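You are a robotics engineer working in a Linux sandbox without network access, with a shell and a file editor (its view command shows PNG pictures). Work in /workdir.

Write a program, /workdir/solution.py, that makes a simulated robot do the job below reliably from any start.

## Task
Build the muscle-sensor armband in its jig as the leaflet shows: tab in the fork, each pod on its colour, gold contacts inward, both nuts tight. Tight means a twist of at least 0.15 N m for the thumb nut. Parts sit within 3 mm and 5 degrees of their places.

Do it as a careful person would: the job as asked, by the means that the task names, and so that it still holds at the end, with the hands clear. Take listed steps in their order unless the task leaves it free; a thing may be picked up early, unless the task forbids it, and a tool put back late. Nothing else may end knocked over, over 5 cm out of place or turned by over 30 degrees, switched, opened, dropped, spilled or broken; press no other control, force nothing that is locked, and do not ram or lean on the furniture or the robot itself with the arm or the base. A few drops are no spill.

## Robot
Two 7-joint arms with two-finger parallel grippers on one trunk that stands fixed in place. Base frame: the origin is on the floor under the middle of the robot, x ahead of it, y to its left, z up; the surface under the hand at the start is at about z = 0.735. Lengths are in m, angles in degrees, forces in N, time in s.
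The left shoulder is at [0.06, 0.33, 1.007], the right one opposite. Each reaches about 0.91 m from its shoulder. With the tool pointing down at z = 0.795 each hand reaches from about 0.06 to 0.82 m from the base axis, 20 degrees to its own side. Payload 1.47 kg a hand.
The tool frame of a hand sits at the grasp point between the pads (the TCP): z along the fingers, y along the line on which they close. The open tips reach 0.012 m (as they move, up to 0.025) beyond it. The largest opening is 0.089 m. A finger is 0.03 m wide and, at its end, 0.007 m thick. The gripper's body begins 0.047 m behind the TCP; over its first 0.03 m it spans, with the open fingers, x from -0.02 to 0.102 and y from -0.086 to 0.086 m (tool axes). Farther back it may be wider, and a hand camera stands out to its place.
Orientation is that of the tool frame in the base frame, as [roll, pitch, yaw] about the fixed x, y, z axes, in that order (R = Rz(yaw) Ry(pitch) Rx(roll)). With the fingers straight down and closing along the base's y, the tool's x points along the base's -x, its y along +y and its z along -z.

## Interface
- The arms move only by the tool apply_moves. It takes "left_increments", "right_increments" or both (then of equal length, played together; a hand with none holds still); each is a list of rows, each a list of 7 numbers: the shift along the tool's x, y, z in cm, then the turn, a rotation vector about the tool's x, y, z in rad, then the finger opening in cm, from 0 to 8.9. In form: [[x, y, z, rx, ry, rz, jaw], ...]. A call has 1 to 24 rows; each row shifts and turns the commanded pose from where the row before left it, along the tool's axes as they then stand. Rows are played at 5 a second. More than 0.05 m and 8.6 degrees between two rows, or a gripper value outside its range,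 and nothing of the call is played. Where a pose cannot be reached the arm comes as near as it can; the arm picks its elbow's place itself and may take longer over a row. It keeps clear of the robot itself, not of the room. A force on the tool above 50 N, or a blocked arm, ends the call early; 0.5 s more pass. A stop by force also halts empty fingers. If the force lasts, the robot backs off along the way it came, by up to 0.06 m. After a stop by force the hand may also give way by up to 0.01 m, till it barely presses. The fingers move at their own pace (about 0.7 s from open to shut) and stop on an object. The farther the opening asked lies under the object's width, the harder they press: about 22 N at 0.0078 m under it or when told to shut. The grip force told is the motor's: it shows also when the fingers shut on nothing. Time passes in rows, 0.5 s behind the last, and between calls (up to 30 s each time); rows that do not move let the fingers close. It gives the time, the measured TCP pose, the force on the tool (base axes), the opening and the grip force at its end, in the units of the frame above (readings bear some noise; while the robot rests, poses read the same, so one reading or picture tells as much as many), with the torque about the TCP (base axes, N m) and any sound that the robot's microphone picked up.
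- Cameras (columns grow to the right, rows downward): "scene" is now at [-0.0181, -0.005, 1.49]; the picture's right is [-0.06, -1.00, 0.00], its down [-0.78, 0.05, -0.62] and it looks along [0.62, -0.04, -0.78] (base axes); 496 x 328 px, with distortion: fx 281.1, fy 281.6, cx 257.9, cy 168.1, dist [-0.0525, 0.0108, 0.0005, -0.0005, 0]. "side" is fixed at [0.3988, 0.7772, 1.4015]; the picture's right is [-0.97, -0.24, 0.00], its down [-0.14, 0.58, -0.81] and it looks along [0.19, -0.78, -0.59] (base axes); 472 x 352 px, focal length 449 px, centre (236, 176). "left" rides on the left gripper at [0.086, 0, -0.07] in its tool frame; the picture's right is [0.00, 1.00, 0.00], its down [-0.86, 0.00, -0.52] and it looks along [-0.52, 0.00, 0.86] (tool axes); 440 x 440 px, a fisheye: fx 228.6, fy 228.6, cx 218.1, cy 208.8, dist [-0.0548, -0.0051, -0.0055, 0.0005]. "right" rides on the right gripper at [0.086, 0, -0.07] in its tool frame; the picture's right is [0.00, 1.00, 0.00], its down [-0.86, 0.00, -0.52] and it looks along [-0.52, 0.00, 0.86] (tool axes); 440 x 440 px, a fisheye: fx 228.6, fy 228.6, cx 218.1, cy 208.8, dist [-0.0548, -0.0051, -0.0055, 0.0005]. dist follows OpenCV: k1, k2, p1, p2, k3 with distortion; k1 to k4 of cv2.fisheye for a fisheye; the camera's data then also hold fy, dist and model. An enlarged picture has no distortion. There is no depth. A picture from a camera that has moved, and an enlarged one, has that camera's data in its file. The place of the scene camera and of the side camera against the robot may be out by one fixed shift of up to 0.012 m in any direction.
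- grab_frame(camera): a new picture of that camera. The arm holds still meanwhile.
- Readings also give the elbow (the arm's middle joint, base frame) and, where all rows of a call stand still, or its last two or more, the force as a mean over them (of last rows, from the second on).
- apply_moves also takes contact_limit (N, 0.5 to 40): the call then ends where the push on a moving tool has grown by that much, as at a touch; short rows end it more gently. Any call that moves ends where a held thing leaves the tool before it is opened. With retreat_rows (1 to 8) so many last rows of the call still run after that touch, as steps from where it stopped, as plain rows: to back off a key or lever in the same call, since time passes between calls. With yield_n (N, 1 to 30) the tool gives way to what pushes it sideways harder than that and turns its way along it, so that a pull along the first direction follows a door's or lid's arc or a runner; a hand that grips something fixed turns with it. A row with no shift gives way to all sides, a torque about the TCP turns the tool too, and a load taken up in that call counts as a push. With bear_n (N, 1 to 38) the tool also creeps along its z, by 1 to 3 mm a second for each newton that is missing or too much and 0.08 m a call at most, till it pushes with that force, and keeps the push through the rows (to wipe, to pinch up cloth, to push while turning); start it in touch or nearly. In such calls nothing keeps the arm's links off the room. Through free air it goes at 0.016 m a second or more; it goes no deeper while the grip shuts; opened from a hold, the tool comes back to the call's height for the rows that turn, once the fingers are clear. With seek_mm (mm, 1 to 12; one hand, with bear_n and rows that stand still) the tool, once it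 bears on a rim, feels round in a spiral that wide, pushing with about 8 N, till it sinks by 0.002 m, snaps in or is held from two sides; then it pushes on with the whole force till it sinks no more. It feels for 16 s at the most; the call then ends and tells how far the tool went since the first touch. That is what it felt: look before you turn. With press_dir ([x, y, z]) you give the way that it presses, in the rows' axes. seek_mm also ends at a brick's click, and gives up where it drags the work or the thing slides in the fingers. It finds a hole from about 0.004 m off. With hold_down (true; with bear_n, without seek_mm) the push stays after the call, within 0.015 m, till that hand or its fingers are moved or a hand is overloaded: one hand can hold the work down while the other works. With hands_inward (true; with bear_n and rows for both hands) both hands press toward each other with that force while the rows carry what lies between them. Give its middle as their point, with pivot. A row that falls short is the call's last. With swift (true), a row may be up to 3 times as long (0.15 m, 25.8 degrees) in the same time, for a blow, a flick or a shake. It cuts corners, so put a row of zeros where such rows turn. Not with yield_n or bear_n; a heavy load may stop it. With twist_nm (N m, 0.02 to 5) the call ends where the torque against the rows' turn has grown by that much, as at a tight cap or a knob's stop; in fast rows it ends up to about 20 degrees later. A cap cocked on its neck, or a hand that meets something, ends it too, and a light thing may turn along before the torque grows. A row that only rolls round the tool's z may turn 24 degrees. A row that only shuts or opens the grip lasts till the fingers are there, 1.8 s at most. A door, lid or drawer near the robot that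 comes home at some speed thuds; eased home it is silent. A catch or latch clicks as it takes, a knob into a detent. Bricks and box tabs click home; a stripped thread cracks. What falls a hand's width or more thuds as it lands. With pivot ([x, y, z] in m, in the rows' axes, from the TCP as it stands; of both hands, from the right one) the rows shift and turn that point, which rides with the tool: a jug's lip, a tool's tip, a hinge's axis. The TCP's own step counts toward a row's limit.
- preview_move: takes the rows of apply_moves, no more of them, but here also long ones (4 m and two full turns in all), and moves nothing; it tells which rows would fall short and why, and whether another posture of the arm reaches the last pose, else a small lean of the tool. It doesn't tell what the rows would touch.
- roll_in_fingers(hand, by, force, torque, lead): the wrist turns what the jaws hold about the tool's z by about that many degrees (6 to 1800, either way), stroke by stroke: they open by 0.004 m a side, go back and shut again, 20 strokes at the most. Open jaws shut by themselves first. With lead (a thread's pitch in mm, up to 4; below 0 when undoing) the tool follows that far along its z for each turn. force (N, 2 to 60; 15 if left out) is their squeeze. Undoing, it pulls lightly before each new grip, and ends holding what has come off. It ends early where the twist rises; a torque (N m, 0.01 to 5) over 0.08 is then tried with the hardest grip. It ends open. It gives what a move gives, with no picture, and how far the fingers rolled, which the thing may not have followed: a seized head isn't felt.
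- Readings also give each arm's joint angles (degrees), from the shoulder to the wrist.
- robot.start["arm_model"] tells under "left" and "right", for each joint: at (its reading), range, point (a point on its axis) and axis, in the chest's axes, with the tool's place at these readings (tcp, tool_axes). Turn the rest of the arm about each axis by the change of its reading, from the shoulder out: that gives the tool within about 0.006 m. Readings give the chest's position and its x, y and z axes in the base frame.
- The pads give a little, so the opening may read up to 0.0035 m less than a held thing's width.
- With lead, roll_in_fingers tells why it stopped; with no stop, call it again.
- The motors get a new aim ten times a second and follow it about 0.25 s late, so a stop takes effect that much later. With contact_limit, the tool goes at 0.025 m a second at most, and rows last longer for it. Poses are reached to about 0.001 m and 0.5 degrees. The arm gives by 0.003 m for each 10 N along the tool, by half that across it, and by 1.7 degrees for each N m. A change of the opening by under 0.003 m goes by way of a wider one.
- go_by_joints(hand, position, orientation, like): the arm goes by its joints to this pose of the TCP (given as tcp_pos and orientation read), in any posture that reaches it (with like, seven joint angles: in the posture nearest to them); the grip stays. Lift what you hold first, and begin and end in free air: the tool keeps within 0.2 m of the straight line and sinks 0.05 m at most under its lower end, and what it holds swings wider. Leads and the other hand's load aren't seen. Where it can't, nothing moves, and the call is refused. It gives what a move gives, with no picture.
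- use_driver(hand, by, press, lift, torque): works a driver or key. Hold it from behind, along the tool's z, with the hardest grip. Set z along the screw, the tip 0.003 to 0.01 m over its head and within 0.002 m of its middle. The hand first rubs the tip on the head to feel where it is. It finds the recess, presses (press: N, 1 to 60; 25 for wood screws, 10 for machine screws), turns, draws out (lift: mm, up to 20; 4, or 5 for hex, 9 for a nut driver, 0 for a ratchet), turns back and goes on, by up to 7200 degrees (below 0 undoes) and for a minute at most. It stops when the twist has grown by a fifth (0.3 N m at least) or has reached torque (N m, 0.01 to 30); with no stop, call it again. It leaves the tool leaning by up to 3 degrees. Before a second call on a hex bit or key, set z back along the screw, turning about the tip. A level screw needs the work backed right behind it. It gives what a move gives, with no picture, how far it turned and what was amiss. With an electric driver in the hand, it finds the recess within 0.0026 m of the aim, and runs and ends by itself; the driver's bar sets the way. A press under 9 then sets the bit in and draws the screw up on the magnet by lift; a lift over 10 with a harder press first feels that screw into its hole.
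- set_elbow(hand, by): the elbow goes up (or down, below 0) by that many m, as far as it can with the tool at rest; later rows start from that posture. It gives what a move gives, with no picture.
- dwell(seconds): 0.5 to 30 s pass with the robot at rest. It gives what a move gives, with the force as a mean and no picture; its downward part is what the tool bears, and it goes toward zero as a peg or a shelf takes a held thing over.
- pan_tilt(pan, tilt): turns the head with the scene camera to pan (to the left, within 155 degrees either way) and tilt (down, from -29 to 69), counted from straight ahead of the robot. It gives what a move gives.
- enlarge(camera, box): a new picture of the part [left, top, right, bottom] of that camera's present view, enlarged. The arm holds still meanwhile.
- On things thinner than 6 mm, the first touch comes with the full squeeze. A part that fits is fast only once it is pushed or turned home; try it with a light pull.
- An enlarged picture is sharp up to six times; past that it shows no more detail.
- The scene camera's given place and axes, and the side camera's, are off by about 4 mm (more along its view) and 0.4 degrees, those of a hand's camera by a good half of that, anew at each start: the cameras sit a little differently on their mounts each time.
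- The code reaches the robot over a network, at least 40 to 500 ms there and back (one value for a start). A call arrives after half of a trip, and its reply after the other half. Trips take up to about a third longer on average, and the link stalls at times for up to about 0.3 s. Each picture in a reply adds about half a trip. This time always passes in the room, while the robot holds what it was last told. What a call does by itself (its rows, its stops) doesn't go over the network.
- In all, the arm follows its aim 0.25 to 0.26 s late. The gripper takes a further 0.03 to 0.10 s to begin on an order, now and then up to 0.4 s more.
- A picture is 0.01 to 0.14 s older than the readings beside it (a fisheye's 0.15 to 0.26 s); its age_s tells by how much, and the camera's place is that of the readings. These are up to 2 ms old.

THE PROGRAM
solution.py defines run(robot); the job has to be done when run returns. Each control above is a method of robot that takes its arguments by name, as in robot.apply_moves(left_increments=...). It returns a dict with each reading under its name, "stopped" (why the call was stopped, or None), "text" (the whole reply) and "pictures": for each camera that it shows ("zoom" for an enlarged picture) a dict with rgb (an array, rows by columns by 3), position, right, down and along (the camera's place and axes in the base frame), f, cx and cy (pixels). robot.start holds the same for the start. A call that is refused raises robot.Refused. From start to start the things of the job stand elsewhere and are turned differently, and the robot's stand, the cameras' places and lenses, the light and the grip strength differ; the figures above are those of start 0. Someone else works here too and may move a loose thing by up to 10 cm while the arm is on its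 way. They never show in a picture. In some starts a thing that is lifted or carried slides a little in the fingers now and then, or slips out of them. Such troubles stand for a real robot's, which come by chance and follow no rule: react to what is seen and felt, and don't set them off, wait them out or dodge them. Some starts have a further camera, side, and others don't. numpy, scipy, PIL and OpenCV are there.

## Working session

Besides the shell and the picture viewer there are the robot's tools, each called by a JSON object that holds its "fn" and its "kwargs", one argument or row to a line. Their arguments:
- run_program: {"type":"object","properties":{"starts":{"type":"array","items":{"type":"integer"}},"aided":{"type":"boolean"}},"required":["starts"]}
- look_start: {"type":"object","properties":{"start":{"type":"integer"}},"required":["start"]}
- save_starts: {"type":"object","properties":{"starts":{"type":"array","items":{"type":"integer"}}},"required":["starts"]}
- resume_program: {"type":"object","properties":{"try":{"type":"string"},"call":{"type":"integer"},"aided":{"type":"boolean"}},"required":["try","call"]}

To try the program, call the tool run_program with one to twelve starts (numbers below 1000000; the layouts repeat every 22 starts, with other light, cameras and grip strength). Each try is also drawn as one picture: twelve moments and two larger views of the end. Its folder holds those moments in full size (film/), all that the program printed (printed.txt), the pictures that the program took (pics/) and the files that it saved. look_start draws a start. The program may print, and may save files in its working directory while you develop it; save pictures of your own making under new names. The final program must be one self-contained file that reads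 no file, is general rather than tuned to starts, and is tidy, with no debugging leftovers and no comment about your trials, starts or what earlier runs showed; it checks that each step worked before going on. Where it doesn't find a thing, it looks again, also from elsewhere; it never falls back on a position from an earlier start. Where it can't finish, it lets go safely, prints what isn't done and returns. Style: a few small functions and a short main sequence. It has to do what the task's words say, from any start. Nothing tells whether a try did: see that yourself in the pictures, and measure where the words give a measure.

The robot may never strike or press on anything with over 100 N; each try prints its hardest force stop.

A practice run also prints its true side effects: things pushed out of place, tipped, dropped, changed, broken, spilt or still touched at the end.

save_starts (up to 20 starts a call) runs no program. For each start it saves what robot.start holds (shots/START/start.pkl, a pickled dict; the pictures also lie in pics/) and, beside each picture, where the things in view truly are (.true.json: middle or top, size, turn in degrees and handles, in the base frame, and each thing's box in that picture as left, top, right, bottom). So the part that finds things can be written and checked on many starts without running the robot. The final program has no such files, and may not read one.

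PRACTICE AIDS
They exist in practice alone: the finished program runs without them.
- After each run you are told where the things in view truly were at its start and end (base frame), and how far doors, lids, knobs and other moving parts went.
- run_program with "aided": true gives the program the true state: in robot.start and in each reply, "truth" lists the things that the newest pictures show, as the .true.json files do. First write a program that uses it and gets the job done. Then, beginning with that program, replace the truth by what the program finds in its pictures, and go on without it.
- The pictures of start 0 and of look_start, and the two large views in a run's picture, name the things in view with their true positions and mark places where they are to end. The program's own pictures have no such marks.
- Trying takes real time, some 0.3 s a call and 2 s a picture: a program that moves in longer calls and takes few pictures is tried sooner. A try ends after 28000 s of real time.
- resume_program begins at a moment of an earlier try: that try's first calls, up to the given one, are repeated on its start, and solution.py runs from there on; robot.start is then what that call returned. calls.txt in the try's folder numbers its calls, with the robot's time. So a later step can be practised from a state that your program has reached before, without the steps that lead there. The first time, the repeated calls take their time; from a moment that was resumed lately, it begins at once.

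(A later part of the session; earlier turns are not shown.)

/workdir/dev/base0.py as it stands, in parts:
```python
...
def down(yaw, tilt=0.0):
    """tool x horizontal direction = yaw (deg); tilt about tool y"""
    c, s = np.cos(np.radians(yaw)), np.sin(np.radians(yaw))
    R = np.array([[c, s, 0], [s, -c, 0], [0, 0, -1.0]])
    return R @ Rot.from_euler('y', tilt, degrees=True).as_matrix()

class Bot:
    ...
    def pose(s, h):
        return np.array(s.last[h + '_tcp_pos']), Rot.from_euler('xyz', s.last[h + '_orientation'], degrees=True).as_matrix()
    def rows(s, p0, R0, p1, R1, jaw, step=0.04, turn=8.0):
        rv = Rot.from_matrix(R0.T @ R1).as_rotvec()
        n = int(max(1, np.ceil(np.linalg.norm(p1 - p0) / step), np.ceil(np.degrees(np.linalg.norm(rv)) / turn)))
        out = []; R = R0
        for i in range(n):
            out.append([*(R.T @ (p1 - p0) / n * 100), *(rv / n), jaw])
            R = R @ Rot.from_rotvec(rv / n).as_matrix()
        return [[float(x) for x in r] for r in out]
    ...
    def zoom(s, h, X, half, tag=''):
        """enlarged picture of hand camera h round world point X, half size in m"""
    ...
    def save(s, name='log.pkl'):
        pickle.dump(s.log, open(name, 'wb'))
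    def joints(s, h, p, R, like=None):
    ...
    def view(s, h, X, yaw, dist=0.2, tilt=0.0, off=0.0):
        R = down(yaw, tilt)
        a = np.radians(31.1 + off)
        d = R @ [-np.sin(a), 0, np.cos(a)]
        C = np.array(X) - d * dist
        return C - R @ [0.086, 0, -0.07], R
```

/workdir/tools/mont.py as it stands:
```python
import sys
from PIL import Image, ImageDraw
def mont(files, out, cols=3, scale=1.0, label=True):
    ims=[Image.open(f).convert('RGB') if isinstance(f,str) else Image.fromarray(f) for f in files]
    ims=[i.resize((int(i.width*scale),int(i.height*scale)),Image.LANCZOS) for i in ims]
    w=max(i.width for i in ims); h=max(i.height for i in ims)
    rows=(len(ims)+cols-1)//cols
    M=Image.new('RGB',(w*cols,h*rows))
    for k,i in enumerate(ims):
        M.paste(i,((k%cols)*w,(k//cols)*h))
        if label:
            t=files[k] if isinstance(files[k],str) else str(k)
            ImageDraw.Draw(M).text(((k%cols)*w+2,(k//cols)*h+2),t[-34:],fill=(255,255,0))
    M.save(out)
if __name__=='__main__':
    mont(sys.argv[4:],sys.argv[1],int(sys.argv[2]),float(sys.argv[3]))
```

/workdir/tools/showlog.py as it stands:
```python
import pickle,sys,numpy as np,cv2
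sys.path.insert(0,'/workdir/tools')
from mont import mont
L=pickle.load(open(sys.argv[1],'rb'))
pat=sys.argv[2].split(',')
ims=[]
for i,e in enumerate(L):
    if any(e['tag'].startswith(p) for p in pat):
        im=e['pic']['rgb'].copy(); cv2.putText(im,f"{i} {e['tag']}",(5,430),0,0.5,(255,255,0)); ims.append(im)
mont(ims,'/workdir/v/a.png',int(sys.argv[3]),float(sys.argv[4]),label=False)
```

View /workdir/v/b.png

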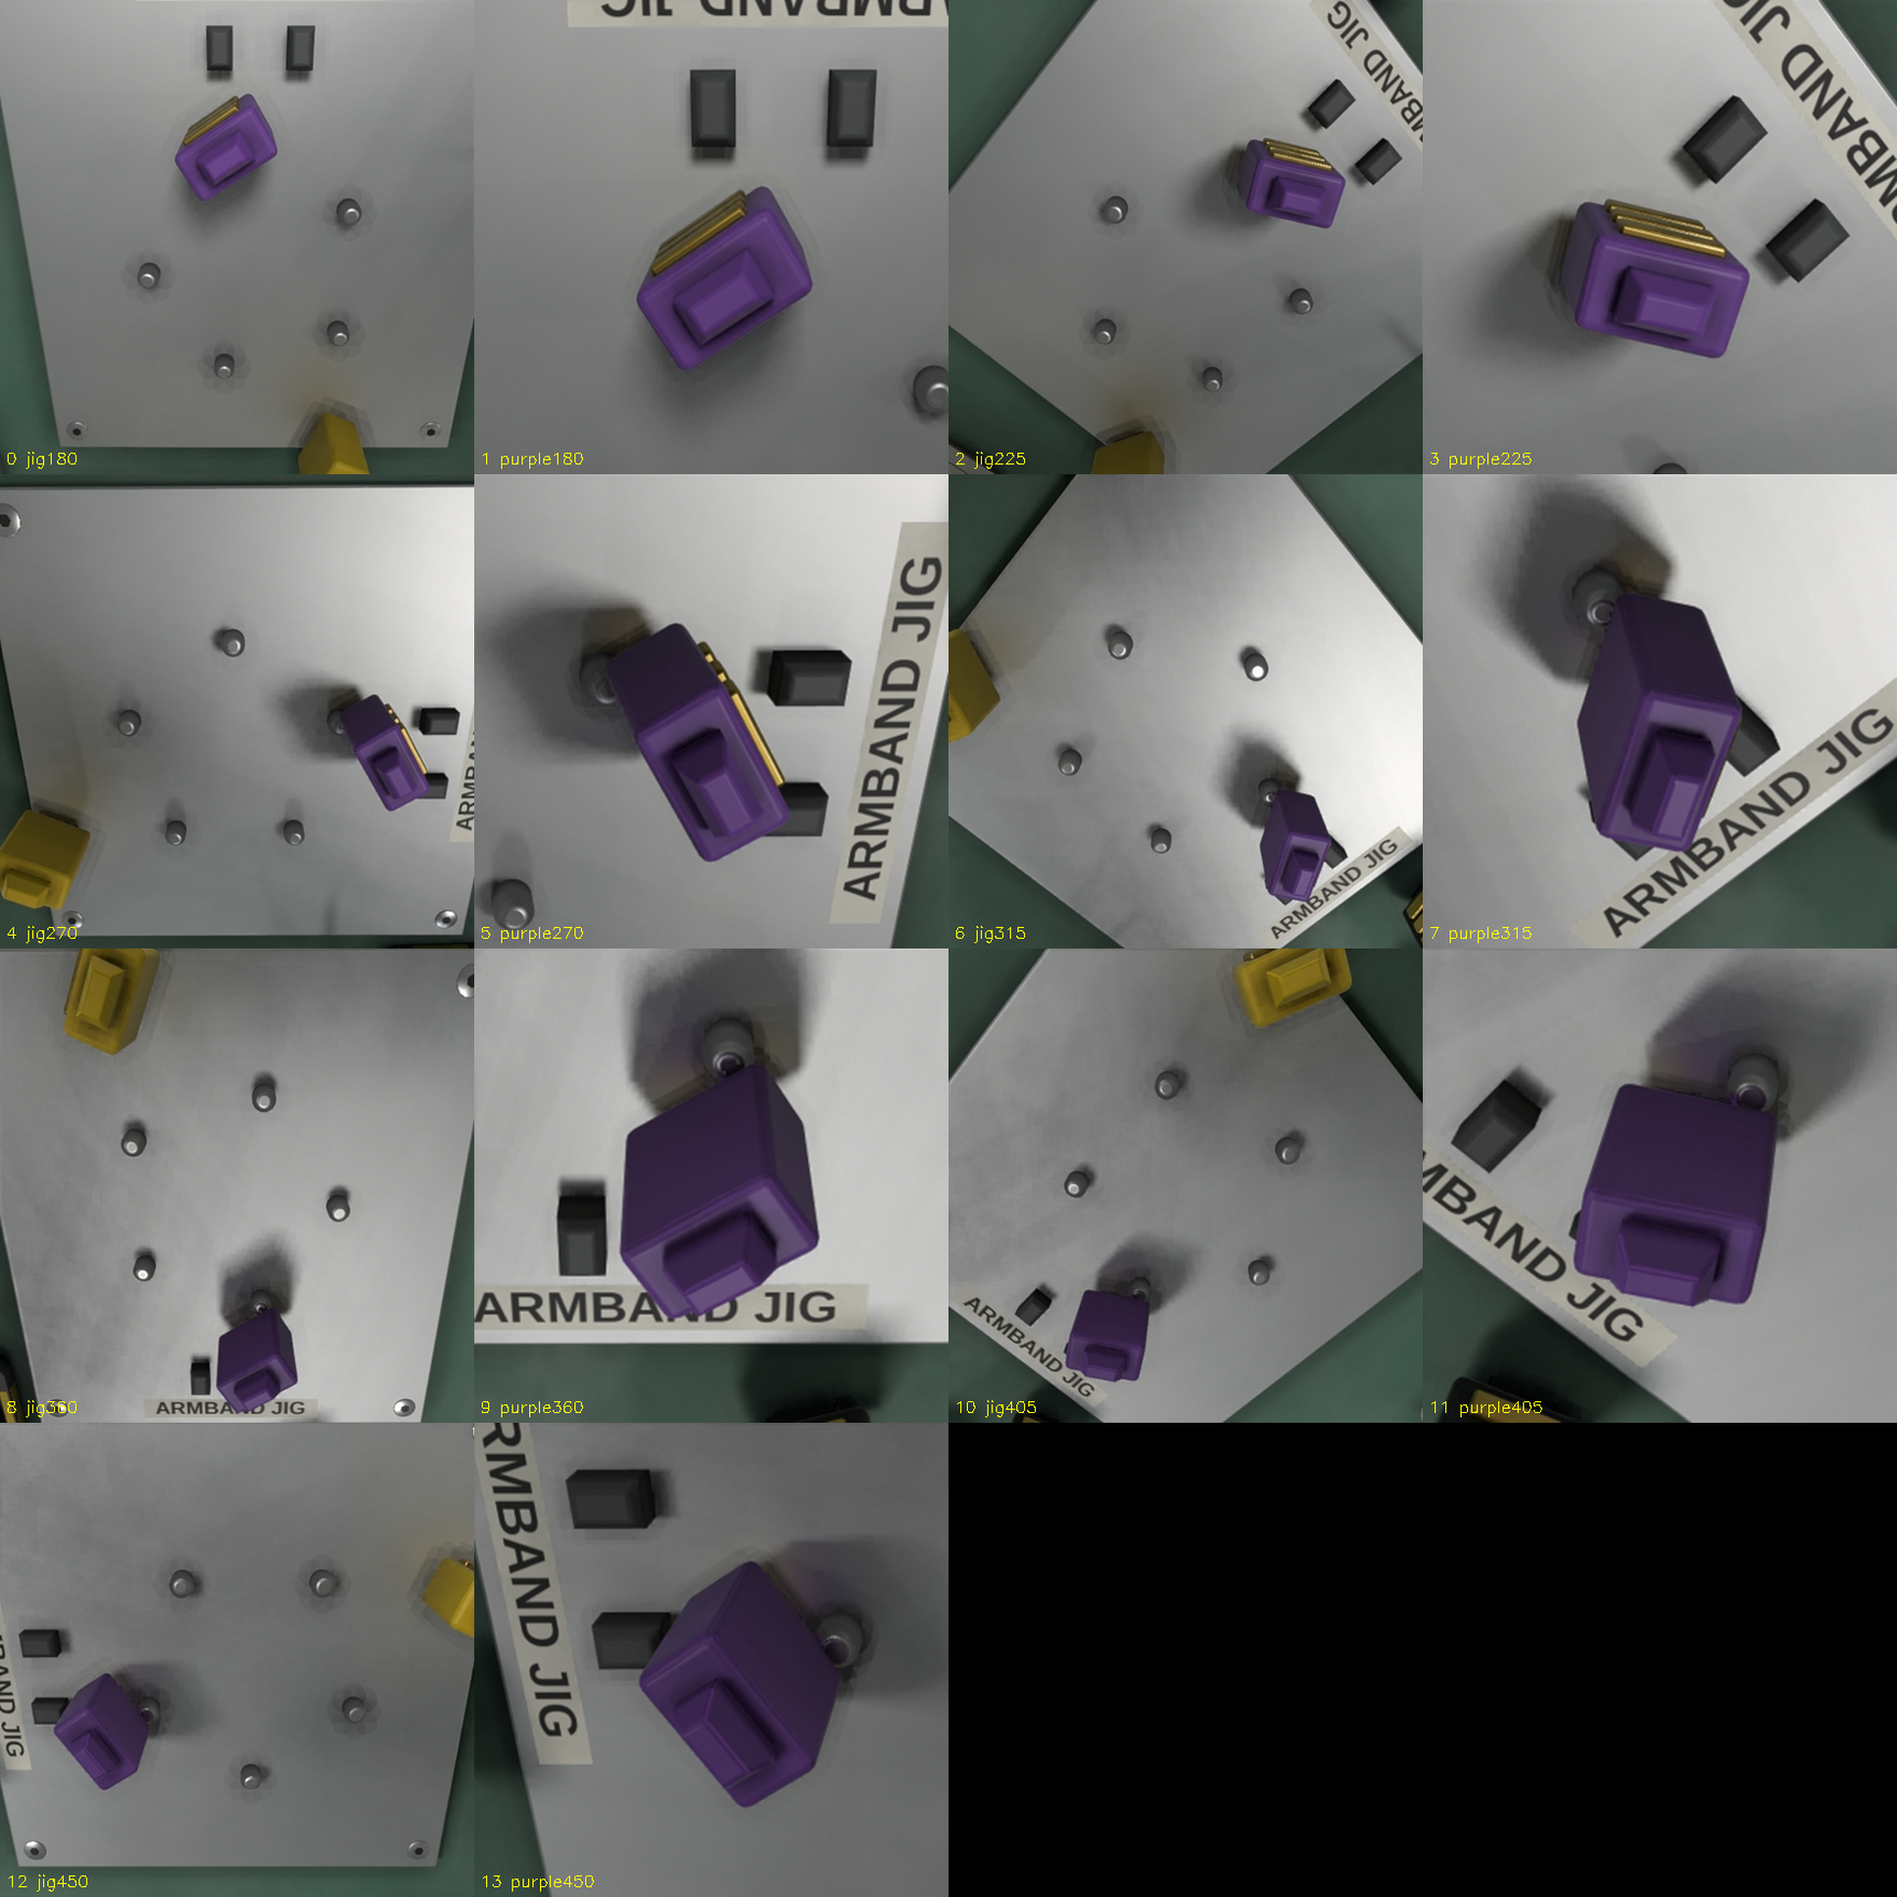

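View /workdir/v/a.png

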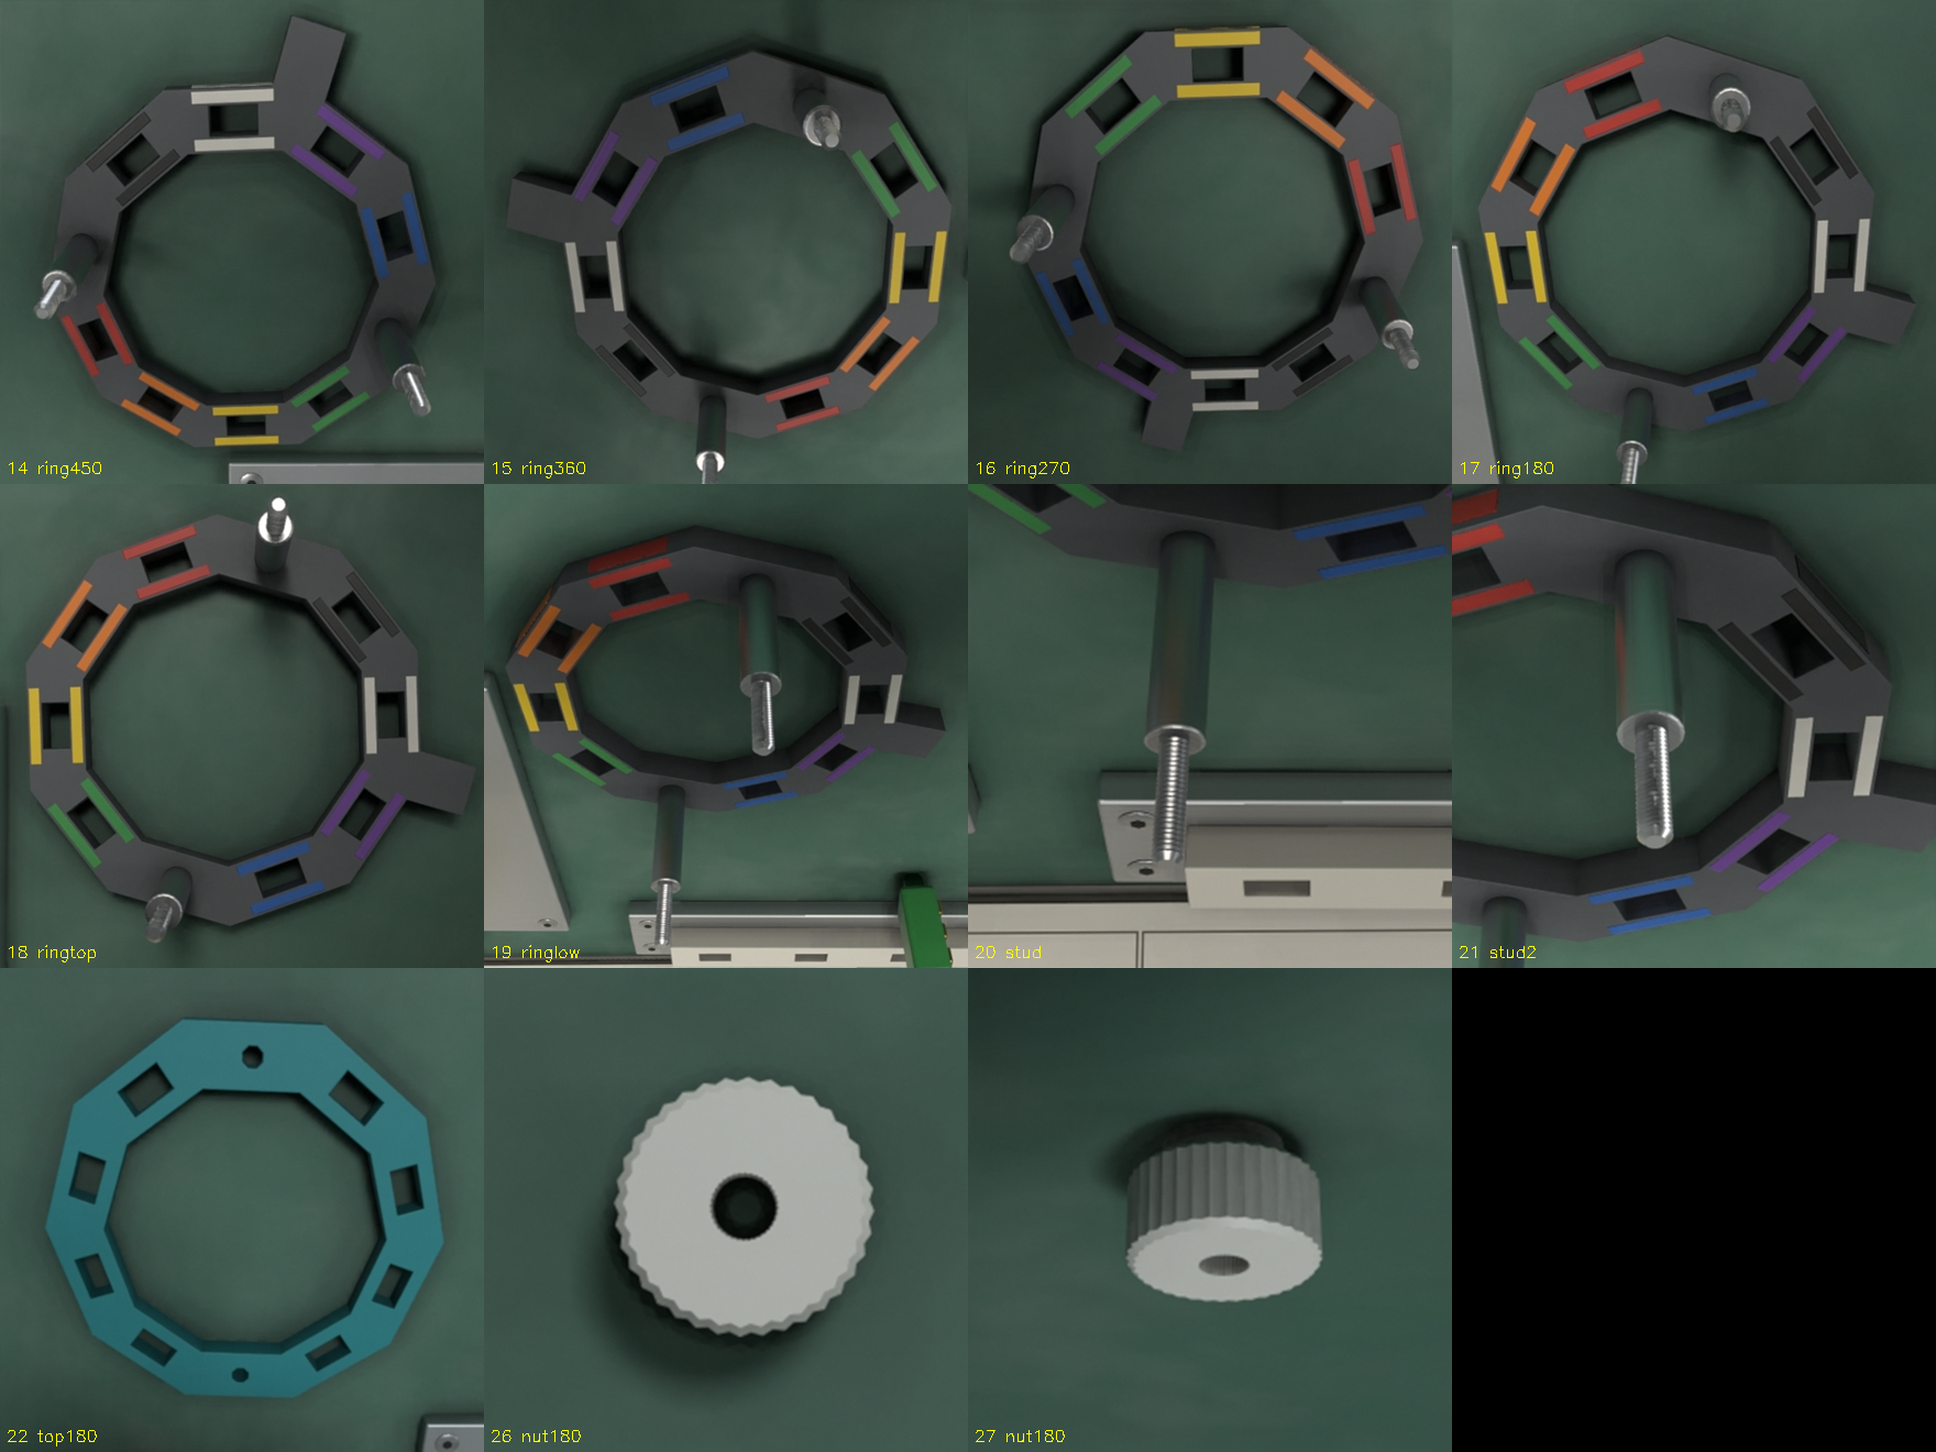

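```bash
cd /workdir; cat > dev/kin.py <<'EOF'
def turn(v):
    return cv2.Rodrigues(np.asarray(v, float))[0]

def rotvec(R):
    return Rot.from_matrix(R).as_rotvec()

class Kin:
    def __init__(self, start, name):
        m = start['arm_model'][name]
        A, o = np.array(start['chest axes']).T, np.array(start['chest position'])
        self.at = np.radians(m['at'])
        self.range = np.radians(m['range'])
        self.points = np.array(m['point']) @ A.T + o
        self.axes = np.array(m['axis']) @ A.T
        self.axes /= np.linalg.norm(self.axes, axis=1)[:, None]
        self.tcp = A @ m['tcp'] + o
        self.tool = A @ np.array(m['tool_axes']).T
        self.shoulder = self.points[0]
        self.side = 1 if name == 'left' else -1
    def forward(self, q):
        R, t, points, axes = np.eye(3), np.zeros(3), [], []
        for a, p, d in zip(self.axes, self.points, q - self.at):
            points.append(R @ p + t); axes.append(R @ a)
            R = R @ turn(a * d)
            t = points[-1] - R @ p
        return R @ self.tcp + t, R @ self.tool, np.array(points), np.array(axes)
    def solve(self, p, R, q, free):
        q = q.copy()
        for _ in range(40):
            p1, R1, points, axes = self.forward(q)
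            e = np.r_[p - p1, 0.3 * rotvec(R @ R1.T)]
            n = np.linalg.norm(e)
            if n < 2e-4:
                return q
            J = np.c_[np.cross(axes, p1 - points), 0.3 * axes].T[:, free]
            d = J.T @ np.linalg.solve(J @ J.T + (1e-6 + 0.02 * n * n) * np.eye(6), e)
            q[free] += d * min(1, 0.5 / np.abs(d).max())
        return None
    def posture(self, p, R, swivels=(0, 25, -25, 50, -50)):
        d = p - 0.2 * R[:, 2] - self.shoulder
        az = np.arctan2(d[1], d[0])
        for sw in np.radians(swivels):
            q = np.radians([0, 25., 0, 95, 0, 60, 0]); q[2] = sw; q[0] = -self.side * az
            R1 = self.forward(q)[1]
            Rr = R1.T @ R
            q[6] = -self.side*np.arctan2(Rr[1, 0] - Rr[0, 1], Rr[0, 0] + Rr[1, 1])
            q = self.solve(p, R, q, [0, 1, 3, 4, 5, 6])
            if q is None: 
                if sw == 0: return None
                continue
            q = (q + np.pi) % (2 * np.pi) - np.pi
            if np.all(q > self.range[:, 0] + 0.08) and np.all(q < self.range[:, 1] - 0.08):
                return q
        return None
EOF
cat > tools/t1.py <<'EOF'
import pickle,time
exec(open('dev/base0.py').read()); exec(open('dev/kin.py').read())
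np.set_printoptions(suppress=True,precision=4,linewidth=150)
for s in (0,2):
  d=pickle.load(open(f'shots/{s}/start.pkl','rb'))
  for h in ('left','right'):
    k=Kin(d,h)
    p,R,P,A=k.forward(np.zeros(7)); print(h,p,R,P,A,sep='\n') if s==0 else 0
    for yaw in (0,90,150,180,210,270):
        t=time.time(); q=k.posture(np.array([0.6,0.05,0.8]),down(yaw)); print(yaw, None if q is None else np.degrees(q).round(1), time.time()-t)
k=Kin(d,'left')
for z in (0.76,0.8,0.86,0.92):
  for tilt in (0,10,20,30,40,50,60):
    x=0.6
    while k.posture(np.array([x+0.005,0.33,z]),down(190,-tilt)) is not None: x+=0.005
    print(z,tilt,round(x,3),np.degrees(k.posture(np.array([x,0.33,z]),down(190,-tilt))).round(0))
EOF
python3 tools/t1.py
```

```text
left
[-0.0413  0.3301  1.8894]
[[-1.      0.0005  0.0001]
 [-0.0005 -1.      0.    ]
 [ 0.0001  0.      1.    ]]
[[ 0.0598  0.3301  1.0071]
 [ 0.0598  0.3301  1.0071]
 [ 0.0598  0.3301  1.3001]
 [ 0.1123  0.3301  1.3001]
 [ 0.0347  0.3301  1.6426]
 [ 0.0347  0.3301  1.6426]
 [-0.0413  0.3301  1.7396]]
[[ 0.      0.     -1.    ]
 [-0.0005  1.      0.    ]
 [-0.      0.     -1.    ]
 [-0.0004  1.     -0.    ]
 [ 0.      0.     -1.    ]
 [-0.0005  1.     -0.    ]
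 [-0.0001 -0.     -1.    ]]
0 [27.4 37.5  0.  92.4 -0.  50.  27.4] 0.003587484359741211
90 [ 27.4  37.5   0.   92.4  -0.   50.  117.4] 0.002582550048828125
150 [   7.4   40.5   25.    91.8  -20.3   52.3 -170.3] 0.005843639373779297
180 [  27.4   37.5    0.    92.4   -0.    50.  -152.6] 0.0027017593383789062
210 [  27.4   37.5    0.    92.4   -0.    50.  -122.6] 0.002664327621459961
270 [ 27.4  37.5   0.   92.4  -0.   50.  -62.6] 0.002686738967895508
right
[-0.041  -0.33    1.8894]
[[-1.      0.0006  0.    ]
 [-0.0006 -1.     -0.    ]
 [ 0.     -0.      1.    ]]
[[ 0.06   -0.3299  1.0071]
 [ 0.06   -0.3299  1.0071]
 [ 0.06   -0.3299  1.3001]
 [ 0.1125 -0.3299  1.3001]
 [ 0.035  -0.3299  1.6426]
 [ 0.035  -0.3299  1.6426]
 [-0.041  -0.3299  1.7396]]
[[ 0.      0.      1.    ]
 [-0.0004  1.      0.    ]
 [-0.      0.0001  1.    ]
 [-0.0005  1.     -0.    ]
 [ 0.     -0.      1.    ]
 [-0.0005  1.     -0.    ]
 [ 0.     -0.      1.    ]]
0 [35.1 48.1  0.  74.1 -0.  57.8 35.1] 0.004159450531005859
90 [ 35.1  48.1   0.   74.1  -0.   57.8 -54.9] 0.003998279571533203
150 [  35.1   48.1    0.    74.1   -0.    57.8 -114.9] 0.0037963390350341797
180 [  35.1   48.1    0.    74.1   -0.    57.8 -144.9] 0.003835439682006836
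210 [  18.6   51.    25.    73.5  -22.2   60.2 -163.5] 0.007139682769775391
270 [ 35.1  48.1   0.   74.1  -0.   57.8 125.1] 0.003686666488647461
0 [27.4 37.5  0.  92.5 -0.  50.  27.4] 0.003407001495361328
90 [ 27.4  37.5   0.   92.5  -0.   50.  117.4] 0.003147125244140625
150 [   7.4   40.5   25.    91.8  -20.3   52.3 -170.4] 0.006833553314208984
180 [  27.4   37.5    0.    92.5   -0.    50.  -152.6] 0.002966642379760742
210 [  27.4   37.5    0.    92.5   -0.    50.  -122.6] 0.002758502960205078
270 [ 27.4  37.5   0.   92.5  -0.   50.  -62.6] 0.002898693084716797
0 [35.1 48.1  0.  74.1 -0.  57.8 35.1] 0.003823995590209961
90 [ 35.1  48.1   0.   74.1  -0.   57.8 -54.8] 0.003552675247192383
150 [  35.1   48.1    0.    74.1   -0.    57.8 -114.8] 0.0037946701049804688
180 [  35.1   48.1    0.    74.1   -0.    57.8 -144.8] 0.003720998764038086
210 [  18.7   51.    25.    73.5  -22.2   60.2 -163.5] 0.007602691650390625
270 [ 35.1  48.1   0.   74.1  -0.   57.8 125.1] 0.003518819808959961
0.76 0 0.78 [   0.   72.    0.   37.   -0.   71. -170.]
0.76 10 0.825 [   1.   79.    0.   28.   -2.   64. -169.]
0.76 20 0.86 [   1.   79.    0.   32.   -5.   50. -167.]
0.76 30 0.89 [   1.   81.    0.   32.   -9.   37. -163.]
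0.76 40 0.91 [   1.   82.    0.   36.  -17.   23. -156.]
0.76 50 0.925 [  -1.   87.    0.   32.  -32.   14. -142.]
0.76 60 0.925 [  -3.   90.    0.   28.  -70.    6. -107.]
0.8 0 0.78 [   0.   70.    0.   35.   -0.   75. -170.]
0.8 10 0.825 [   1.   76.    0.   27.   -2.   68. -169.]
0.8 20 0.86 [   1.   74.    0.   34.   -5.   52. -167.]
0.8 30 0.895 [   1.   81.    0.   27.   -8.   44. -165.]
0.8 40 0.92 [   1.   84.    0.   25.  -13.   32. -160.]
0.8 50 0.935 [   0.   86.    0.   27.  -25.   19. -150.]
0.8 60 0.94 [  -2.   90.    0.   24.  -49.    9. -127.]
0.86 0 0.775 [   0.   66.    0.   32.   -0.   82. -170.]
0.86 10 0.82 [   1.   70.    0.   27.   -2.   73. -169.]
0.86 20 0.86 [   1.   72.    0.   27.   -4.   61. -168.]
0.86 30 0.895 [   1.   75.    0.   27.   -7.   49. -165.]
0.86 40 0.92 [   1.   74.    0.   34.  -13.   33. -160.]
0.86 50 0.94 [   0.   78.    0.   32.  -23.   21. -152.]
0.86 60 0.95 [  -1.   83.    0.   29.  -42.   12. -134.]
0.92 0 0.76 [   0.   58.    0.   37.   -0.   85. -170.]
0.92 10 0.805 [   1.   60.    0.   37.   -2.   74. -169.]
0.92 20 0.85 [   1.   64.    0.   32.   -4.   64. -168.]
0.92 30 0.89 [   1.   72.    0.   23.   -7.   56. -166.]
0.92 40 0.92 [   1.   71.    0.   29.  -11.   40. -163.]
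0.92 50 0.94 [   1.   72.    0.   35.  -20.   25. -155.]
0.92 60 0.955 [  -0.   77.    0.   31.  -34.   15. -142.]
```

```bash
cd /workdir; cat dev/base0.py dev/kin.py > solution.py; cat >> solution.py <<'EOF'
def run(robot):
    b = Bot(robot)
    K={h:Kin(robot.start,h) for h in ('left','right')}
    def go(h,p,R):
        p=np.array(p,float); q=K[h].posture(p,R)
        print('like',None if q is None else np.degrees(q).round(1))
        if q is None: return False
        return b.joints(h,p,R,[float(x) for x in np.degrees(q)])
    def dw(h):
        b.last=robot.dwell(seconds=0.5); print('   dwell',b.last[h+'_tcp_pos'],b.last[h+'_orientation'],b.last[h+'_force'],b.last[h+'_torque'],b.last[h+'_finger_gap'],b.last[h+'_grasp_force'],b.last['time_s'])
    def rel(h,rows,**kw):
        b.last=robot.apply_moves(**{h+'_increments':rows},**kw); print('   rel',rows[0],len(rows),b.last[h+'_tcp_pos'],b.last[h+'_orientation'],b.last[h+'_force'],b.last[h+'_finger_gap'],b.last[h+'_grasp_force'],b.last['time_s'],b.last['stopped'])
    go('left',[0.25,0.45,1.05],down(200)); dw('left')
    go('right',[0.25,-0.40,1.05],down(160)); dw('right')
    robot.grab_frame(camera='scene')
    h='right'
    go(h,[0.586,-0.197,0.88],down(281)); dw(h); dw(h)
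    rel(h,[[0,0,3,0,0,0,4.0]]*2); dw(h); b.jaw[h]=4.0
    b.zoom(h,[0.586,-0.197,0.762],0.035,'orange')
    rel(h,[[0,0,0,0,0,0,4.0]]*1); dw(h)
    rel(h,[[0.05,0,0,0,0,0,4.0]]*1); dw(h)
    rel(h,[[0.05,0,0,0,0,0,4.0]]*1); dw(h)
    rel(h,[[-0.1,0,0,0,0,0,4.0]]*1); dw(h)
    rel(h,[[0,0,1.3,0,0,0,4.0]]*2); dw(h)
    b.zoom(h,[0.586,-0.197,0.77],0.04,'orange open')
    rel(h,[[0,0,0,0,0,0,0.8]]*1); dw(h); b.jaw[h]=0.8
    b.zoom(h,[0.586,-0.197,0.77],0.04,'orange shut')
    rel(h,[[0,0,-2.5,0,0,0,0.8]]*4); dw(h)
    b.zoom(h,[0.586,-0.197,0.87],0.04,'orange up')
    go(h,[0.45,-0.1,0.95],down(270)); dw(h)
    X=np.array([0.45,-0.1,0.93])
    b.zoom(h,X,0.04,'orange up2')
    h='left'
    p,R=b.view(h,X,180,0.22,tilt=-55,off=-14)
    Z=Rot.from_euler('z',-75,degrees=True).as_matrix()
    R=Z@R; p=X+Z@(p-X)
    print(p)
    if go(h,p,R):
        for yaw in (285,330,375,465,555):
            if go('right',[0.45,-0.1,0.95],down(yaw)):
                b.zoom(h,X,0.04,f'held side{yaw}')
                if yaw in (285,375): b.zoom(h,X+[0,0,0.05],0.1,f'held wide{yaw}')
    go('left',[0.25,0.45,1.05],down(200))
    h='right'
    go(h,[0.40,-0.1,0.86],down(180))
    rel(h,[[0,0,2.8,0,0,0,0.8]]*2)
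    rel(h,[[0,0,0.3,0,0,0,0.8]]*8,contact_limit=3); dw(h)
    b.zoom(h,[0.40,-0.1,0.77],0.04,'orange down')
    rel(h,[[0,0,0,0,0,0,2.6]]*1); dw(h)
    b.zoom(h,[0.40,-0.1,0.77],0.04,'orange let')
    rel(h,[[0,0,-2,0,0,0,2.6]]*3); dw(h)
    b.zoom(h,[0.40,-0.1,0.77],0.04,'orange left')
    rel(h,[[0,3,0,0,0,0,0.0]]*2); dw(h)
    b.zoom(h,b.pose(h)[0],0.04,'fingers shut')
    rel(h,[[0,0,3.5,0,0,0,0]]*2)
    rel(h,[[0,0,0.3,0,0,0,0]]*14,contact_limit=3); dw(h)
    print(b.last['text'])
    for jaw in (2.0,4.0):
        rel(h,[[0,0,-1,0,0,0,jaw]]*1)
        rel(h,[[0,0,0.3,0,0,0,jaw]]*14,contact_limit=3); dw(h)
    rel(h,[[0,0,-2,0,0,0,4]]*3); dw(h)
    b.save()
EOF
```

```text
(no output)
```

{"fn": "run_program", "kwargs": {
  "starts": [0],
  "aided": true
}}

```text
start 0: the program ran to its end; ended at 99 s after 69 calls; force stops 0; side effects: none; picture: runs/005_start0/film.png
truly, at the start (base frame, m): pod ring middle [0.562, 0.164, 0.768], turned 164.0 degrees; top ring middle [0.479, -0.154, 0.74], turned -2.0 degrees; sensor pod middle [0.829, 0.368, 0.762], turned 0.0 degrees; sensor pod middle [0.586, -0.197, 0.762], turned -79.0 degrees; sensor pod middle [0.725, 0.031, 0.77], turned -23.0 degrees; sensor pod middle [0.697, 0.247, 0.762], turned 6.0 degrees; sensor pod middle [0.482, 0.004, 0.762], turned 127.0 degrees; sensor pod middle [0.605, -0.01, 0.77], turned 122.0 degrees; sensor pod middle [0.679, 0.351, 0.762], turned 114.0 degrees; sensor pod middle [0.533, -0.028, 0.762], turned -73.0 degrees; thumb nut middle [0.668, -0.151, 0.742], turned -87.0 degrees; thumb nut middle [0.517, -0.354, 0.742], turned 28.0 degrees; leaflet middle [0.879, 0.022, 0.868], turned -88.0 degrees
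truly, at the end (base frame, m): pod ring middle [0.562, 0.164, 0.768], turned 164.0 degrees; top ring middle [0.479, -0.154, 0.74], turned -2.0 degrees; sensor pod middle [0.829, 0.368, 0.762], turned 0.0 degrees; sensor pod middle [0.402, -0.1, 0.762], turned 180.0 degrees; sensor pod middle [0.725, 0.031, 0.77], turned -23.0 degrees; sensor pod middle [0.697, 0.247, 0.762], turned 6.0 degrees; sensor pod middle [0.482, 0.004, 0.762], turned 127.0 degrees; sensor pod middle [0.605, -0.01, 0.77], turned 122.0 degrees; sensor pod middle [0.679, 0.351, 0.762], turned 114.0 degrees; sensor pod middle [0.533, -0.028, 0.762], turned -73.0 degrees; thumb nut middle [0.668, -0.151, 0.742], turned -87.0 degrees; thumb nut middle [0.517, -0.354, 0.742], turned 28.0 degrees
-0.0408, 0.7807] [180.0, -0.1, 179.9] [1.5, 0.2, -0.5] 0.0 18.2 83.3 None
   rel [0, 0, 0.3, 0, 0, 0, 0] 14 [0.4009, -0.0397, 0.7595] [179.9, -0.1, 179.9] [0.0, 0.7, -1.0] 0.0 18.4 85.9 stopped in row 9 (right hand): the force on the tool changed by as much as was asked; the commanded pose now lies on the row's line, as far along as the tool got
   dwell [0.4009, -0.0397, 0.7596] [179.9, -0.1, 179.9] [0.7, 0.9, 0.3] [-0.01, 0.02, -0.01] 0.0 17.9 87.3
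time_s: 87.3
left_tcp_pos: [0.2502, 0.4501, 1.0506]
left_orientation: [180.0, 0.0, -160.0]
left_force: [-0.1, -0.8, 0.6]
left_mean force: [0.2, 0.0, -0.08]
left_torque: [0.0, -0.01, 0.01]
left_finger_gap: 0.0887
left_grasp_force: 0.1
left_joint angles: [-32.1, -51.3, -0.1, 143.2, -0.1, 88.2, 167.8]
left_elbow: [-0.1055, 0.2233, 1.2304]
right_tcp_pos: [0.4009, -0.0397, 0.7596]
right_orientation: [179.9, -0.1, 179.9]
right_force: [0.7, 0.9, 0.3]
right_mean force: [0.16, -0.01, 0.22]
right_torque: [-0.01, 0.02, -0.01]
right_finger_gap: 0.0
right_grasp_force: 17.9
right_joint angles: [32.2, 18.0, 7.8, 133.5, -4.8, 28.8, -136.0]
right_elbow: [0.1773, -0.25, 1.2695]
chest position: [-0.0001, 0.0001, 1.0071]
chest axes: [[1.0, 0.0, 0.0], [0.0, 1.0, 0.0], [0.0, 0.0, 1.0]]
head pan, tilt: [-3.4, 51.4]
   rel [0, 0, -1, 0, 0, 0, 2.0] 1 [0.4003, -0.0398, 0.7691] [179.9, -0.1, 179.8] [-0.5, 0.0, 0.5] 0.0199 0.1 88.3 None
   rel [0, 0, 0.3, 0, 0, 0, 2.0] 14 [0.4008, -0.0395, 0.7604] [180.0, -0.1, 179.8] [0.2, 0.1, -0.7] 0.0199 0.2 90.1 stopped in row 5 (right hand): the force on the tool changed by as much as was asked; the commanded pose now lies on the row's line, as far along as the tool got
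   dwell [0.4007, -0.0395, 0.7604] [179.9, -0.1, 179.9] [0.5, -0.4, 0.2] [-0.03, -0.02, 0.01] 0.0199 0.0 91.4
   rel [0, 0, -1, 0, 0, 0, 4.0] 1 [0.4002, -0.0396, 0.7698] [179.9, -0.1, 179.9] [0.0, -0.9, -0.4] 0.0397 0.0 92.9 None
   rel [0, 0, 0.3, 0, 0, 0, 4.0] 14 [0.4005, -0.0394, 0.7591] [180.0, -0.1, 179.9] [0.1, -0.1, -0.2] 0.0397 0.2 94.8 stopped in row 5 (right hand): the force on the tool changed by as much as was asked; the commanded pose now lies on the row's line, as far along as the tool got
   dwell [0.4004, -0.0393, 0.7591] [179.9, -0.1, 179.9] [0.2, -0.2, -0.1] [0.0, 0.03, 0.02] 0.0397 0.0 96.2
   rel [0, 0, -2, 0, 0, 0, 4] 3 [0.3999, -0.0402, 0.8197] [179.9, -0.1, 179.9] [0.6, 0.1, 0.2] 0.0397 0.1 97.5 None
   dwell [0.4002, -0.0401, 0.8196] [179.9, -0.1, 179.9] [0.8, -0.7, 0.1] [-0.01, -0.01, -0.01] 0.0397 0.0 98.8
```

```bash
cd /workdir; R=$(ls -d runs/* | tail -1); echo $R; grep -v '^zoom' $R/printed.txt | cut -c1-220 | grep -v -E '^(left|right|chest|head)'; python3 tools/showlog.py $R/log.pkl orange,held,fing 4 1.1
```

```text
runs/005_start0
like [-32.2 -51.4   0.  143.3   0.   88.  167.8]
joints left err mm [ 0.3  0.3 -0.1] deg [-0.  -0.  -0.1] q [-32.2, -51.4, 0.0, 143.3, 0.0, 88.0, 167.7] None t 7.1 real 6.8
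   dwell [0.2503, 0.4502, 1.0497] [-180.0, 0.0, -160.1] [0.5, 0.1, 0.2] [-0.01, -0.01, -0.01] 0.0887 0.0 8.4
like [-69.8 -66.2  25.  143.5  23.1  99.7 145. ]
joints right err mm [0. 0. 0.] deg [-0.06  0.13  0.2 ] q [-69.1, -65.9, 24.8, 143.5, 22.8, 99.5, 145.4] None t 15.1 real 6.2
   dwell [0.2501, -0.4, 1.05] [-179.9, -0.1, 160.3] [-0.4, 0.1, 0.2] [0.01, -0.02, -0.03] 0.0887 0.0 16.4
like [ 14.2  18.9   0.  107.4   0.   53.7  93.2]
joints right err mm [ 0.1 -0.2  0.1] deg [0.1  0.02 0.1 ] q [14.1, 18.9, 0.1, 107.4, 0.1, 53.7, 93.0] None t 20.3 real 3.4
   dwell [0.5861, -0.1972, 0.8802] [-180.0, 0.1, -78.9] [0.4, -0.7, -0.2] [0.01, 0.0, 0.0] 0.0887 0.1 21.6
   dwell [0.5861, -0.1972, 0.8802] [-180.0, 0.1, -78.9] [0.0, 0.4, -0.3] [-0.01, -0.01, 0.0] 0.0887 0.1 22.9
   rel [0, 0, 3, 0, 0, 0, 4.0] 2 [0.5867, -0.1975, 0.8215] [-179.8, 0.1, -78.9] [-0.7, 1.0, 0.0] 0.0399 0.1 24.8 None
   dwell [0.5867, -0.1976, 0.8214] [-179.8, 0.1, -78.9] [-0.6, -0.1, -0.1] [0.01, 0.04, -0.01] 0.0399 0.0 26.3
   rel [0, 0, 0, 0, 0, 0, 4.0] 1 [0.5867, -0.1976, 0.8213] [-179.8, 0.1, -78.9] [0.1, -0.1, 0.5] 0.0399 0.0 27.8 None
   dwell [0.5867, -0.1976, 0.8213] [-179.8, 0.1, -78.9] [-1.1, -0.1, -0.3] [-0.01, -0.01, -0.01] 0.0399 0.0 29.1
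   rel [0.05, 0, 0, 0, 0, 0, 4.0] 1 [0.5865, -0.1973, 0.8203] [-179.8, 0.1, -78.9] [-0.9, 0.8, -0.4] 0.0399 0.1 30.1 None
   dwell [0.5865, -0.1973, 0.8204] [-179.8, 0.1, -78.9] [-0.8, -0.2, 0.1] [-0.02, 0.02, -0.01] 0.0399 0.0 31.4
   rel [0.05, 0, 0, 0, 0, 0, 4.0] 1 [0.5875, -0.1974, 0.8205] [-179.8, 0.1, -78.9] [0.2, -0.9, -0.5] 0.0399 0.1 32.4 None
   dwell [0.5875, -0.1974, 0.8205] [-179.8, 0.1, -78.9] [0.4, -0.3, -0.6] [0.03, 0.02, 0.0] 0.0399 0.1 33.8
   rel [-0.1, 0, 0, 0, 0, 0, 4.0] 1 [0.5863, -0.1963, 0.8205] [-179.8, 0.1, -78.9] [-0.7, 0.3, 0.1] 0.0399 0.0 34.8 None
   dwell [0.5864, -0.1964, 0.8206] [-179.8, 0.1, -78.9] [0.9, 0.0, -0.6] [0.01, -0.01, 0.0] 0.0399 0.0 36.1
   rel [0, 0, 1.3, 0, 0, 0, 4.0] 2 [0.5866, -0.1975, 0.7942] [-179.9, 0.1, -78.9] [0.0, 0.6, 0.2] 0.0399 0.0 37.3 None
   dwell [0.5866, -0.1974, 0.7944] [-179.8, 0.1, -78.9] [0.0, 0.2, 0.4] [0.0, -0.02, 0.02] 0.0399 0.1 38.6
   rel [0, 0, 0, 0, 0, 0, 0.8] 1 [0.5866, -0.1974, 0.7944] [-179.8, 0.1, -78.9] [0.5, -0.4, 0.1] 0.017 17.9 40.3 None
   dwell [0.5866, -0.1974, 0.7944] [-179.8, 0.1, -78.9] [-0.4, 0.3, 0.3] [-0.01, -0.02, -0.03] 0.017 17.7 41.6
   rel [0, 0, -2.5, 0, 0, 0, 0.8] 4 [0.5853, -0.1978, 0.8945] [-179.9, 0.1, -78.9] [0.9, -0.6, -0.5] 0.017 17.8 43.7 None
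   dwell [0.5855, -0.1976, 0.8946] [-179.8, 0.1, -78.9] [-0.5, 0.5, -0.6] [0.01, 0.0, 0.02] 0.017 17.8 45.0
like [ 30.5  -2.1   0.  122.3   0.   59.8 120.5]
joints right err mm [-0.4  0.4  0.5] deg [0.1 0.  0.2] q [25.0, -2.2, 5.5, 122.3, 0.3, 59.9, 120.1] None t 47.2 real 2.6
   dwell [0.4503, -0.0997, 0.9501] [-179.9, 0.1, -89.8] [-0.1, -0.6, -0.2] [-0.03, 0.02, -0.04] 0.017 17.7 48.5
[ 4.23423800e-01 -8.16270895e-04  1.02791518e+00]
like [ 33.9 -17.7   0.  140.9  75.3  33.8  81. ]
joints left err mm [-0.3  0.  -0.4] deg [ 0.22 -0.06  0.16] q [33.0, -17.9, 1.1, 141.1, 75.2, 33.6, 81.3] None t 51.6 real 4.1
like [ 30.5  -2.1   0.  122.3   0.   59.8 105.5]
joints right err mm [ 0.2  0.4 -0.1] deg [ 0.12 -0.07  0.2 ] q [25.1, -2.1, 5.4, 122.3, 0.3, 59.8, 105.1] None t 52.9 real 1.9
like [ 30.5  -2.1   0.  122.3   0.   59.8  60.5]
joints right err mm [ 0.8  0.4 -0.2] deg [-0.04  0.14 -0.2 ] q [25.4, -1.9, 5.0, 122.0, 0.3, 60.0, 60.5] None t 55.8 real 2.8
like [ 30.5  -2.1   0.  122.3   0.   59.8  15.5]
joints right err mm [0.8 0.5 0.3] deg [-0.12  0.07 -0.1 ] q [25.7, -1.9, 4.8, 121.9, 0.1, 60.2, 15.5] None t 58.1 real 2.7
like [ 30.5  -2.1   0.  122.3   0.   59.8 -74.5]
joints right err mm [0.4 0.4 0.5] deg [-0.05  0.19 -0.1 ] q [27.4, -1.9, 3.1, 121.9, 0.1, 60.3, -74.5] None t 61.8 real 4.1
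like [  30.5   -2.1    0.   122.3    0.    59.8 -164.5]
REFUSED it found no way there; nothing moved
like [-32.2 -51.4   0.  143.3   0.   88.  167.8]
joints left err mm [-0.3  0.5  0.5] deg [-0.09 -0.03  0.  ] q [-32.1, -51.4, -0.3, 143.3, -0.1, 88.2, 167.7] None t 65.3 real 3.9
like [  34.    -2.     0.   138.5    0.    43.5 -145.9]
joints right err mm [ 0.3  0.  -0.2] deg [ 0.1  0.1 -0.2] q [29.7, -1.9, 4.3, 138.4, 0.4, 43.6, -146.1] None t 67.7 real 3.9
   rel [0, 0, 2.8, 0, 0, 0, 0.8] 2 [0.4006, -0.1009, 0.8043] [179.9, -0.1, 179.8] [0.6, 0.2, 0.3] 0.017 17.3 69.1 None
   rel [0, 0, 0.3, 0, 0, 0, 0.8] 8 [0.4012, -0.1001, 0.7912] [179.9, -0.1, 179.9] [-0.2, 0.0, 1.4] 0.017 17.8 71.2 stopped in row 6 (right hand): the force on the tool changed by as much as was asked; the commanded pose 
   dwell [0.4013, -0.1, 0.7913] [179.9, -0.1, 179.9] [0.1, -0.3, -0.1] [0.0, 0.02, 0.0] 0.017 17.6 72.5
   rel [0, 0, 0, 0, 0, 0, 2.6] 1 [0.4013, -0.1, 0.7912] [179.9, -0.1, 179.9] [0.1, 0.1, 0.2] 0.0262 0.1 74.1 None
   dwell [0.4013, -0.1, 0.7912] [179.9, -0.1, 179.9] [-0.8, -0.2, -0.2] [0.01, -0.02, 0.0] 0.0262 0.1 75.4
   rel [0, 0, -2, 0, 0, 0, 2.6] 3 [0.4001, -0.0995, 0.853] [179.9, -0.1, 179.8] [1.2, -0.3, 0.4] 0.0262 0.0 77.3 None
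   dwell [0.4002, -0.0992, 0.8528] [179.9, -0.1, 179.9] [0.1, -0.8, 0.4] [0.0, 0.01, -0.01] 0.0262 0.1 78.6
   rel [0, 3, 0, 0, 0, 0, 0.0] 2 [0.3997, -0.0399, 0.8504] [-179.9, -0.2, 179.8] [1.1, 0.0, 0.1] 0.0 17.8 80.2 None
   dwell [0.3996, -0.0399, 0.8505] [179.9, -0.1, 179.9] [0.3, 0.6, -0.7] [0.0, 0.0, -0.02] 0.0 18.0 81.5
   rel [0, 0, 3.5, 0, 0, 0, 0] 2 [0.4001, -0.0408, 0.7807] [180.0, -0.1, 179.9] [1.5, 0.2, -0.5] 0.0 18.2 83.3 None
   rel [0, 0, 0.3, 0, 0, 0, 0] 14 [0.4009, -0.0397, 0.7595] [179.9, -0.1, 179.9] [0.0, 0.7, -1.0] 0.0 18.4 85.9 stopped in row 9 (right hand): the force on the tool changed by as much as was asked; the commanded pose now
   dwell [0.4009, -0.0397, 0.7596] [179.9, -0.1, 179.9] [0.7, 0.9, 0.3] [-0.01, 0.02, -0.01] 0.0 17.9 87.3
time_s: 87.3
   rel [0, 0, -1, 0, 0, 0, 2.0] 1 [0.4003, -0.0398, 0.7691] [179.9, -0.1, 179.8] [-0.5, 0.0, 0.5] 0.0199 0.1 88.3 None
   rel [0, 0, 0.3, 0, 0, 0, 2.0] 14 [0.4008, -0.0395, 0.7604] [180.0, -0.1, 179.8] [0.2, 0.1, -0.7] 0.0199 0.2 90.1 stopped in row 5 (right hand): the force on the tool changed by as much as was asked; the commanded pose
   dwell [0.4007, -0.0395, 0.7604] [179.9, -0.1, 179.9] [0.5, -0.4, 0.2] [-0.03, -0.02, 0.01] 0.0199 0.0 91.4
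   rel [0, 0, -1, 0, 0, 0, 4.0] 1 [0.4002, -0.0396, 0.7698] [179.9, -0.1, 179.9] [0.0, -0.9, -0.4] 0.0397 0.0 92.9 None
   rel [0, 0, 0.3, 0, 0, 0, 4.0] 14 [0.4005, -0.0394, 0.7591] [180.0, -0.1, 179.9] [0.1, -0.1, -0.2] 0.0397 0.2 94.8 stopped in row 5 (right hand): the force on the tool changed by as much as was asked; the commanded pos
   dwell [0.4004, -0.0393, 0.7591] [179.9, -0.1, 179.9] [0.2, -0.2, -0.1] [0.0, 0.03, 0.02] 0.0397 0.0 96.2
   rel [0, 0, -2, 0, 0, 0, 4] 3 [0.3999, -0.0402, 0.8197] [179.9, -0.1, 179.9] [0.6, 0.1, 0.2] 0.0397 0.1 97.5 None
   dwell [0.4002, -0.0401, 0.8196] [179.9, -0.1, 179.9] [0.8, -0.7, 0.1] [-0.01, -0.01, -0.01] 0.0397 0.0 98.8
```

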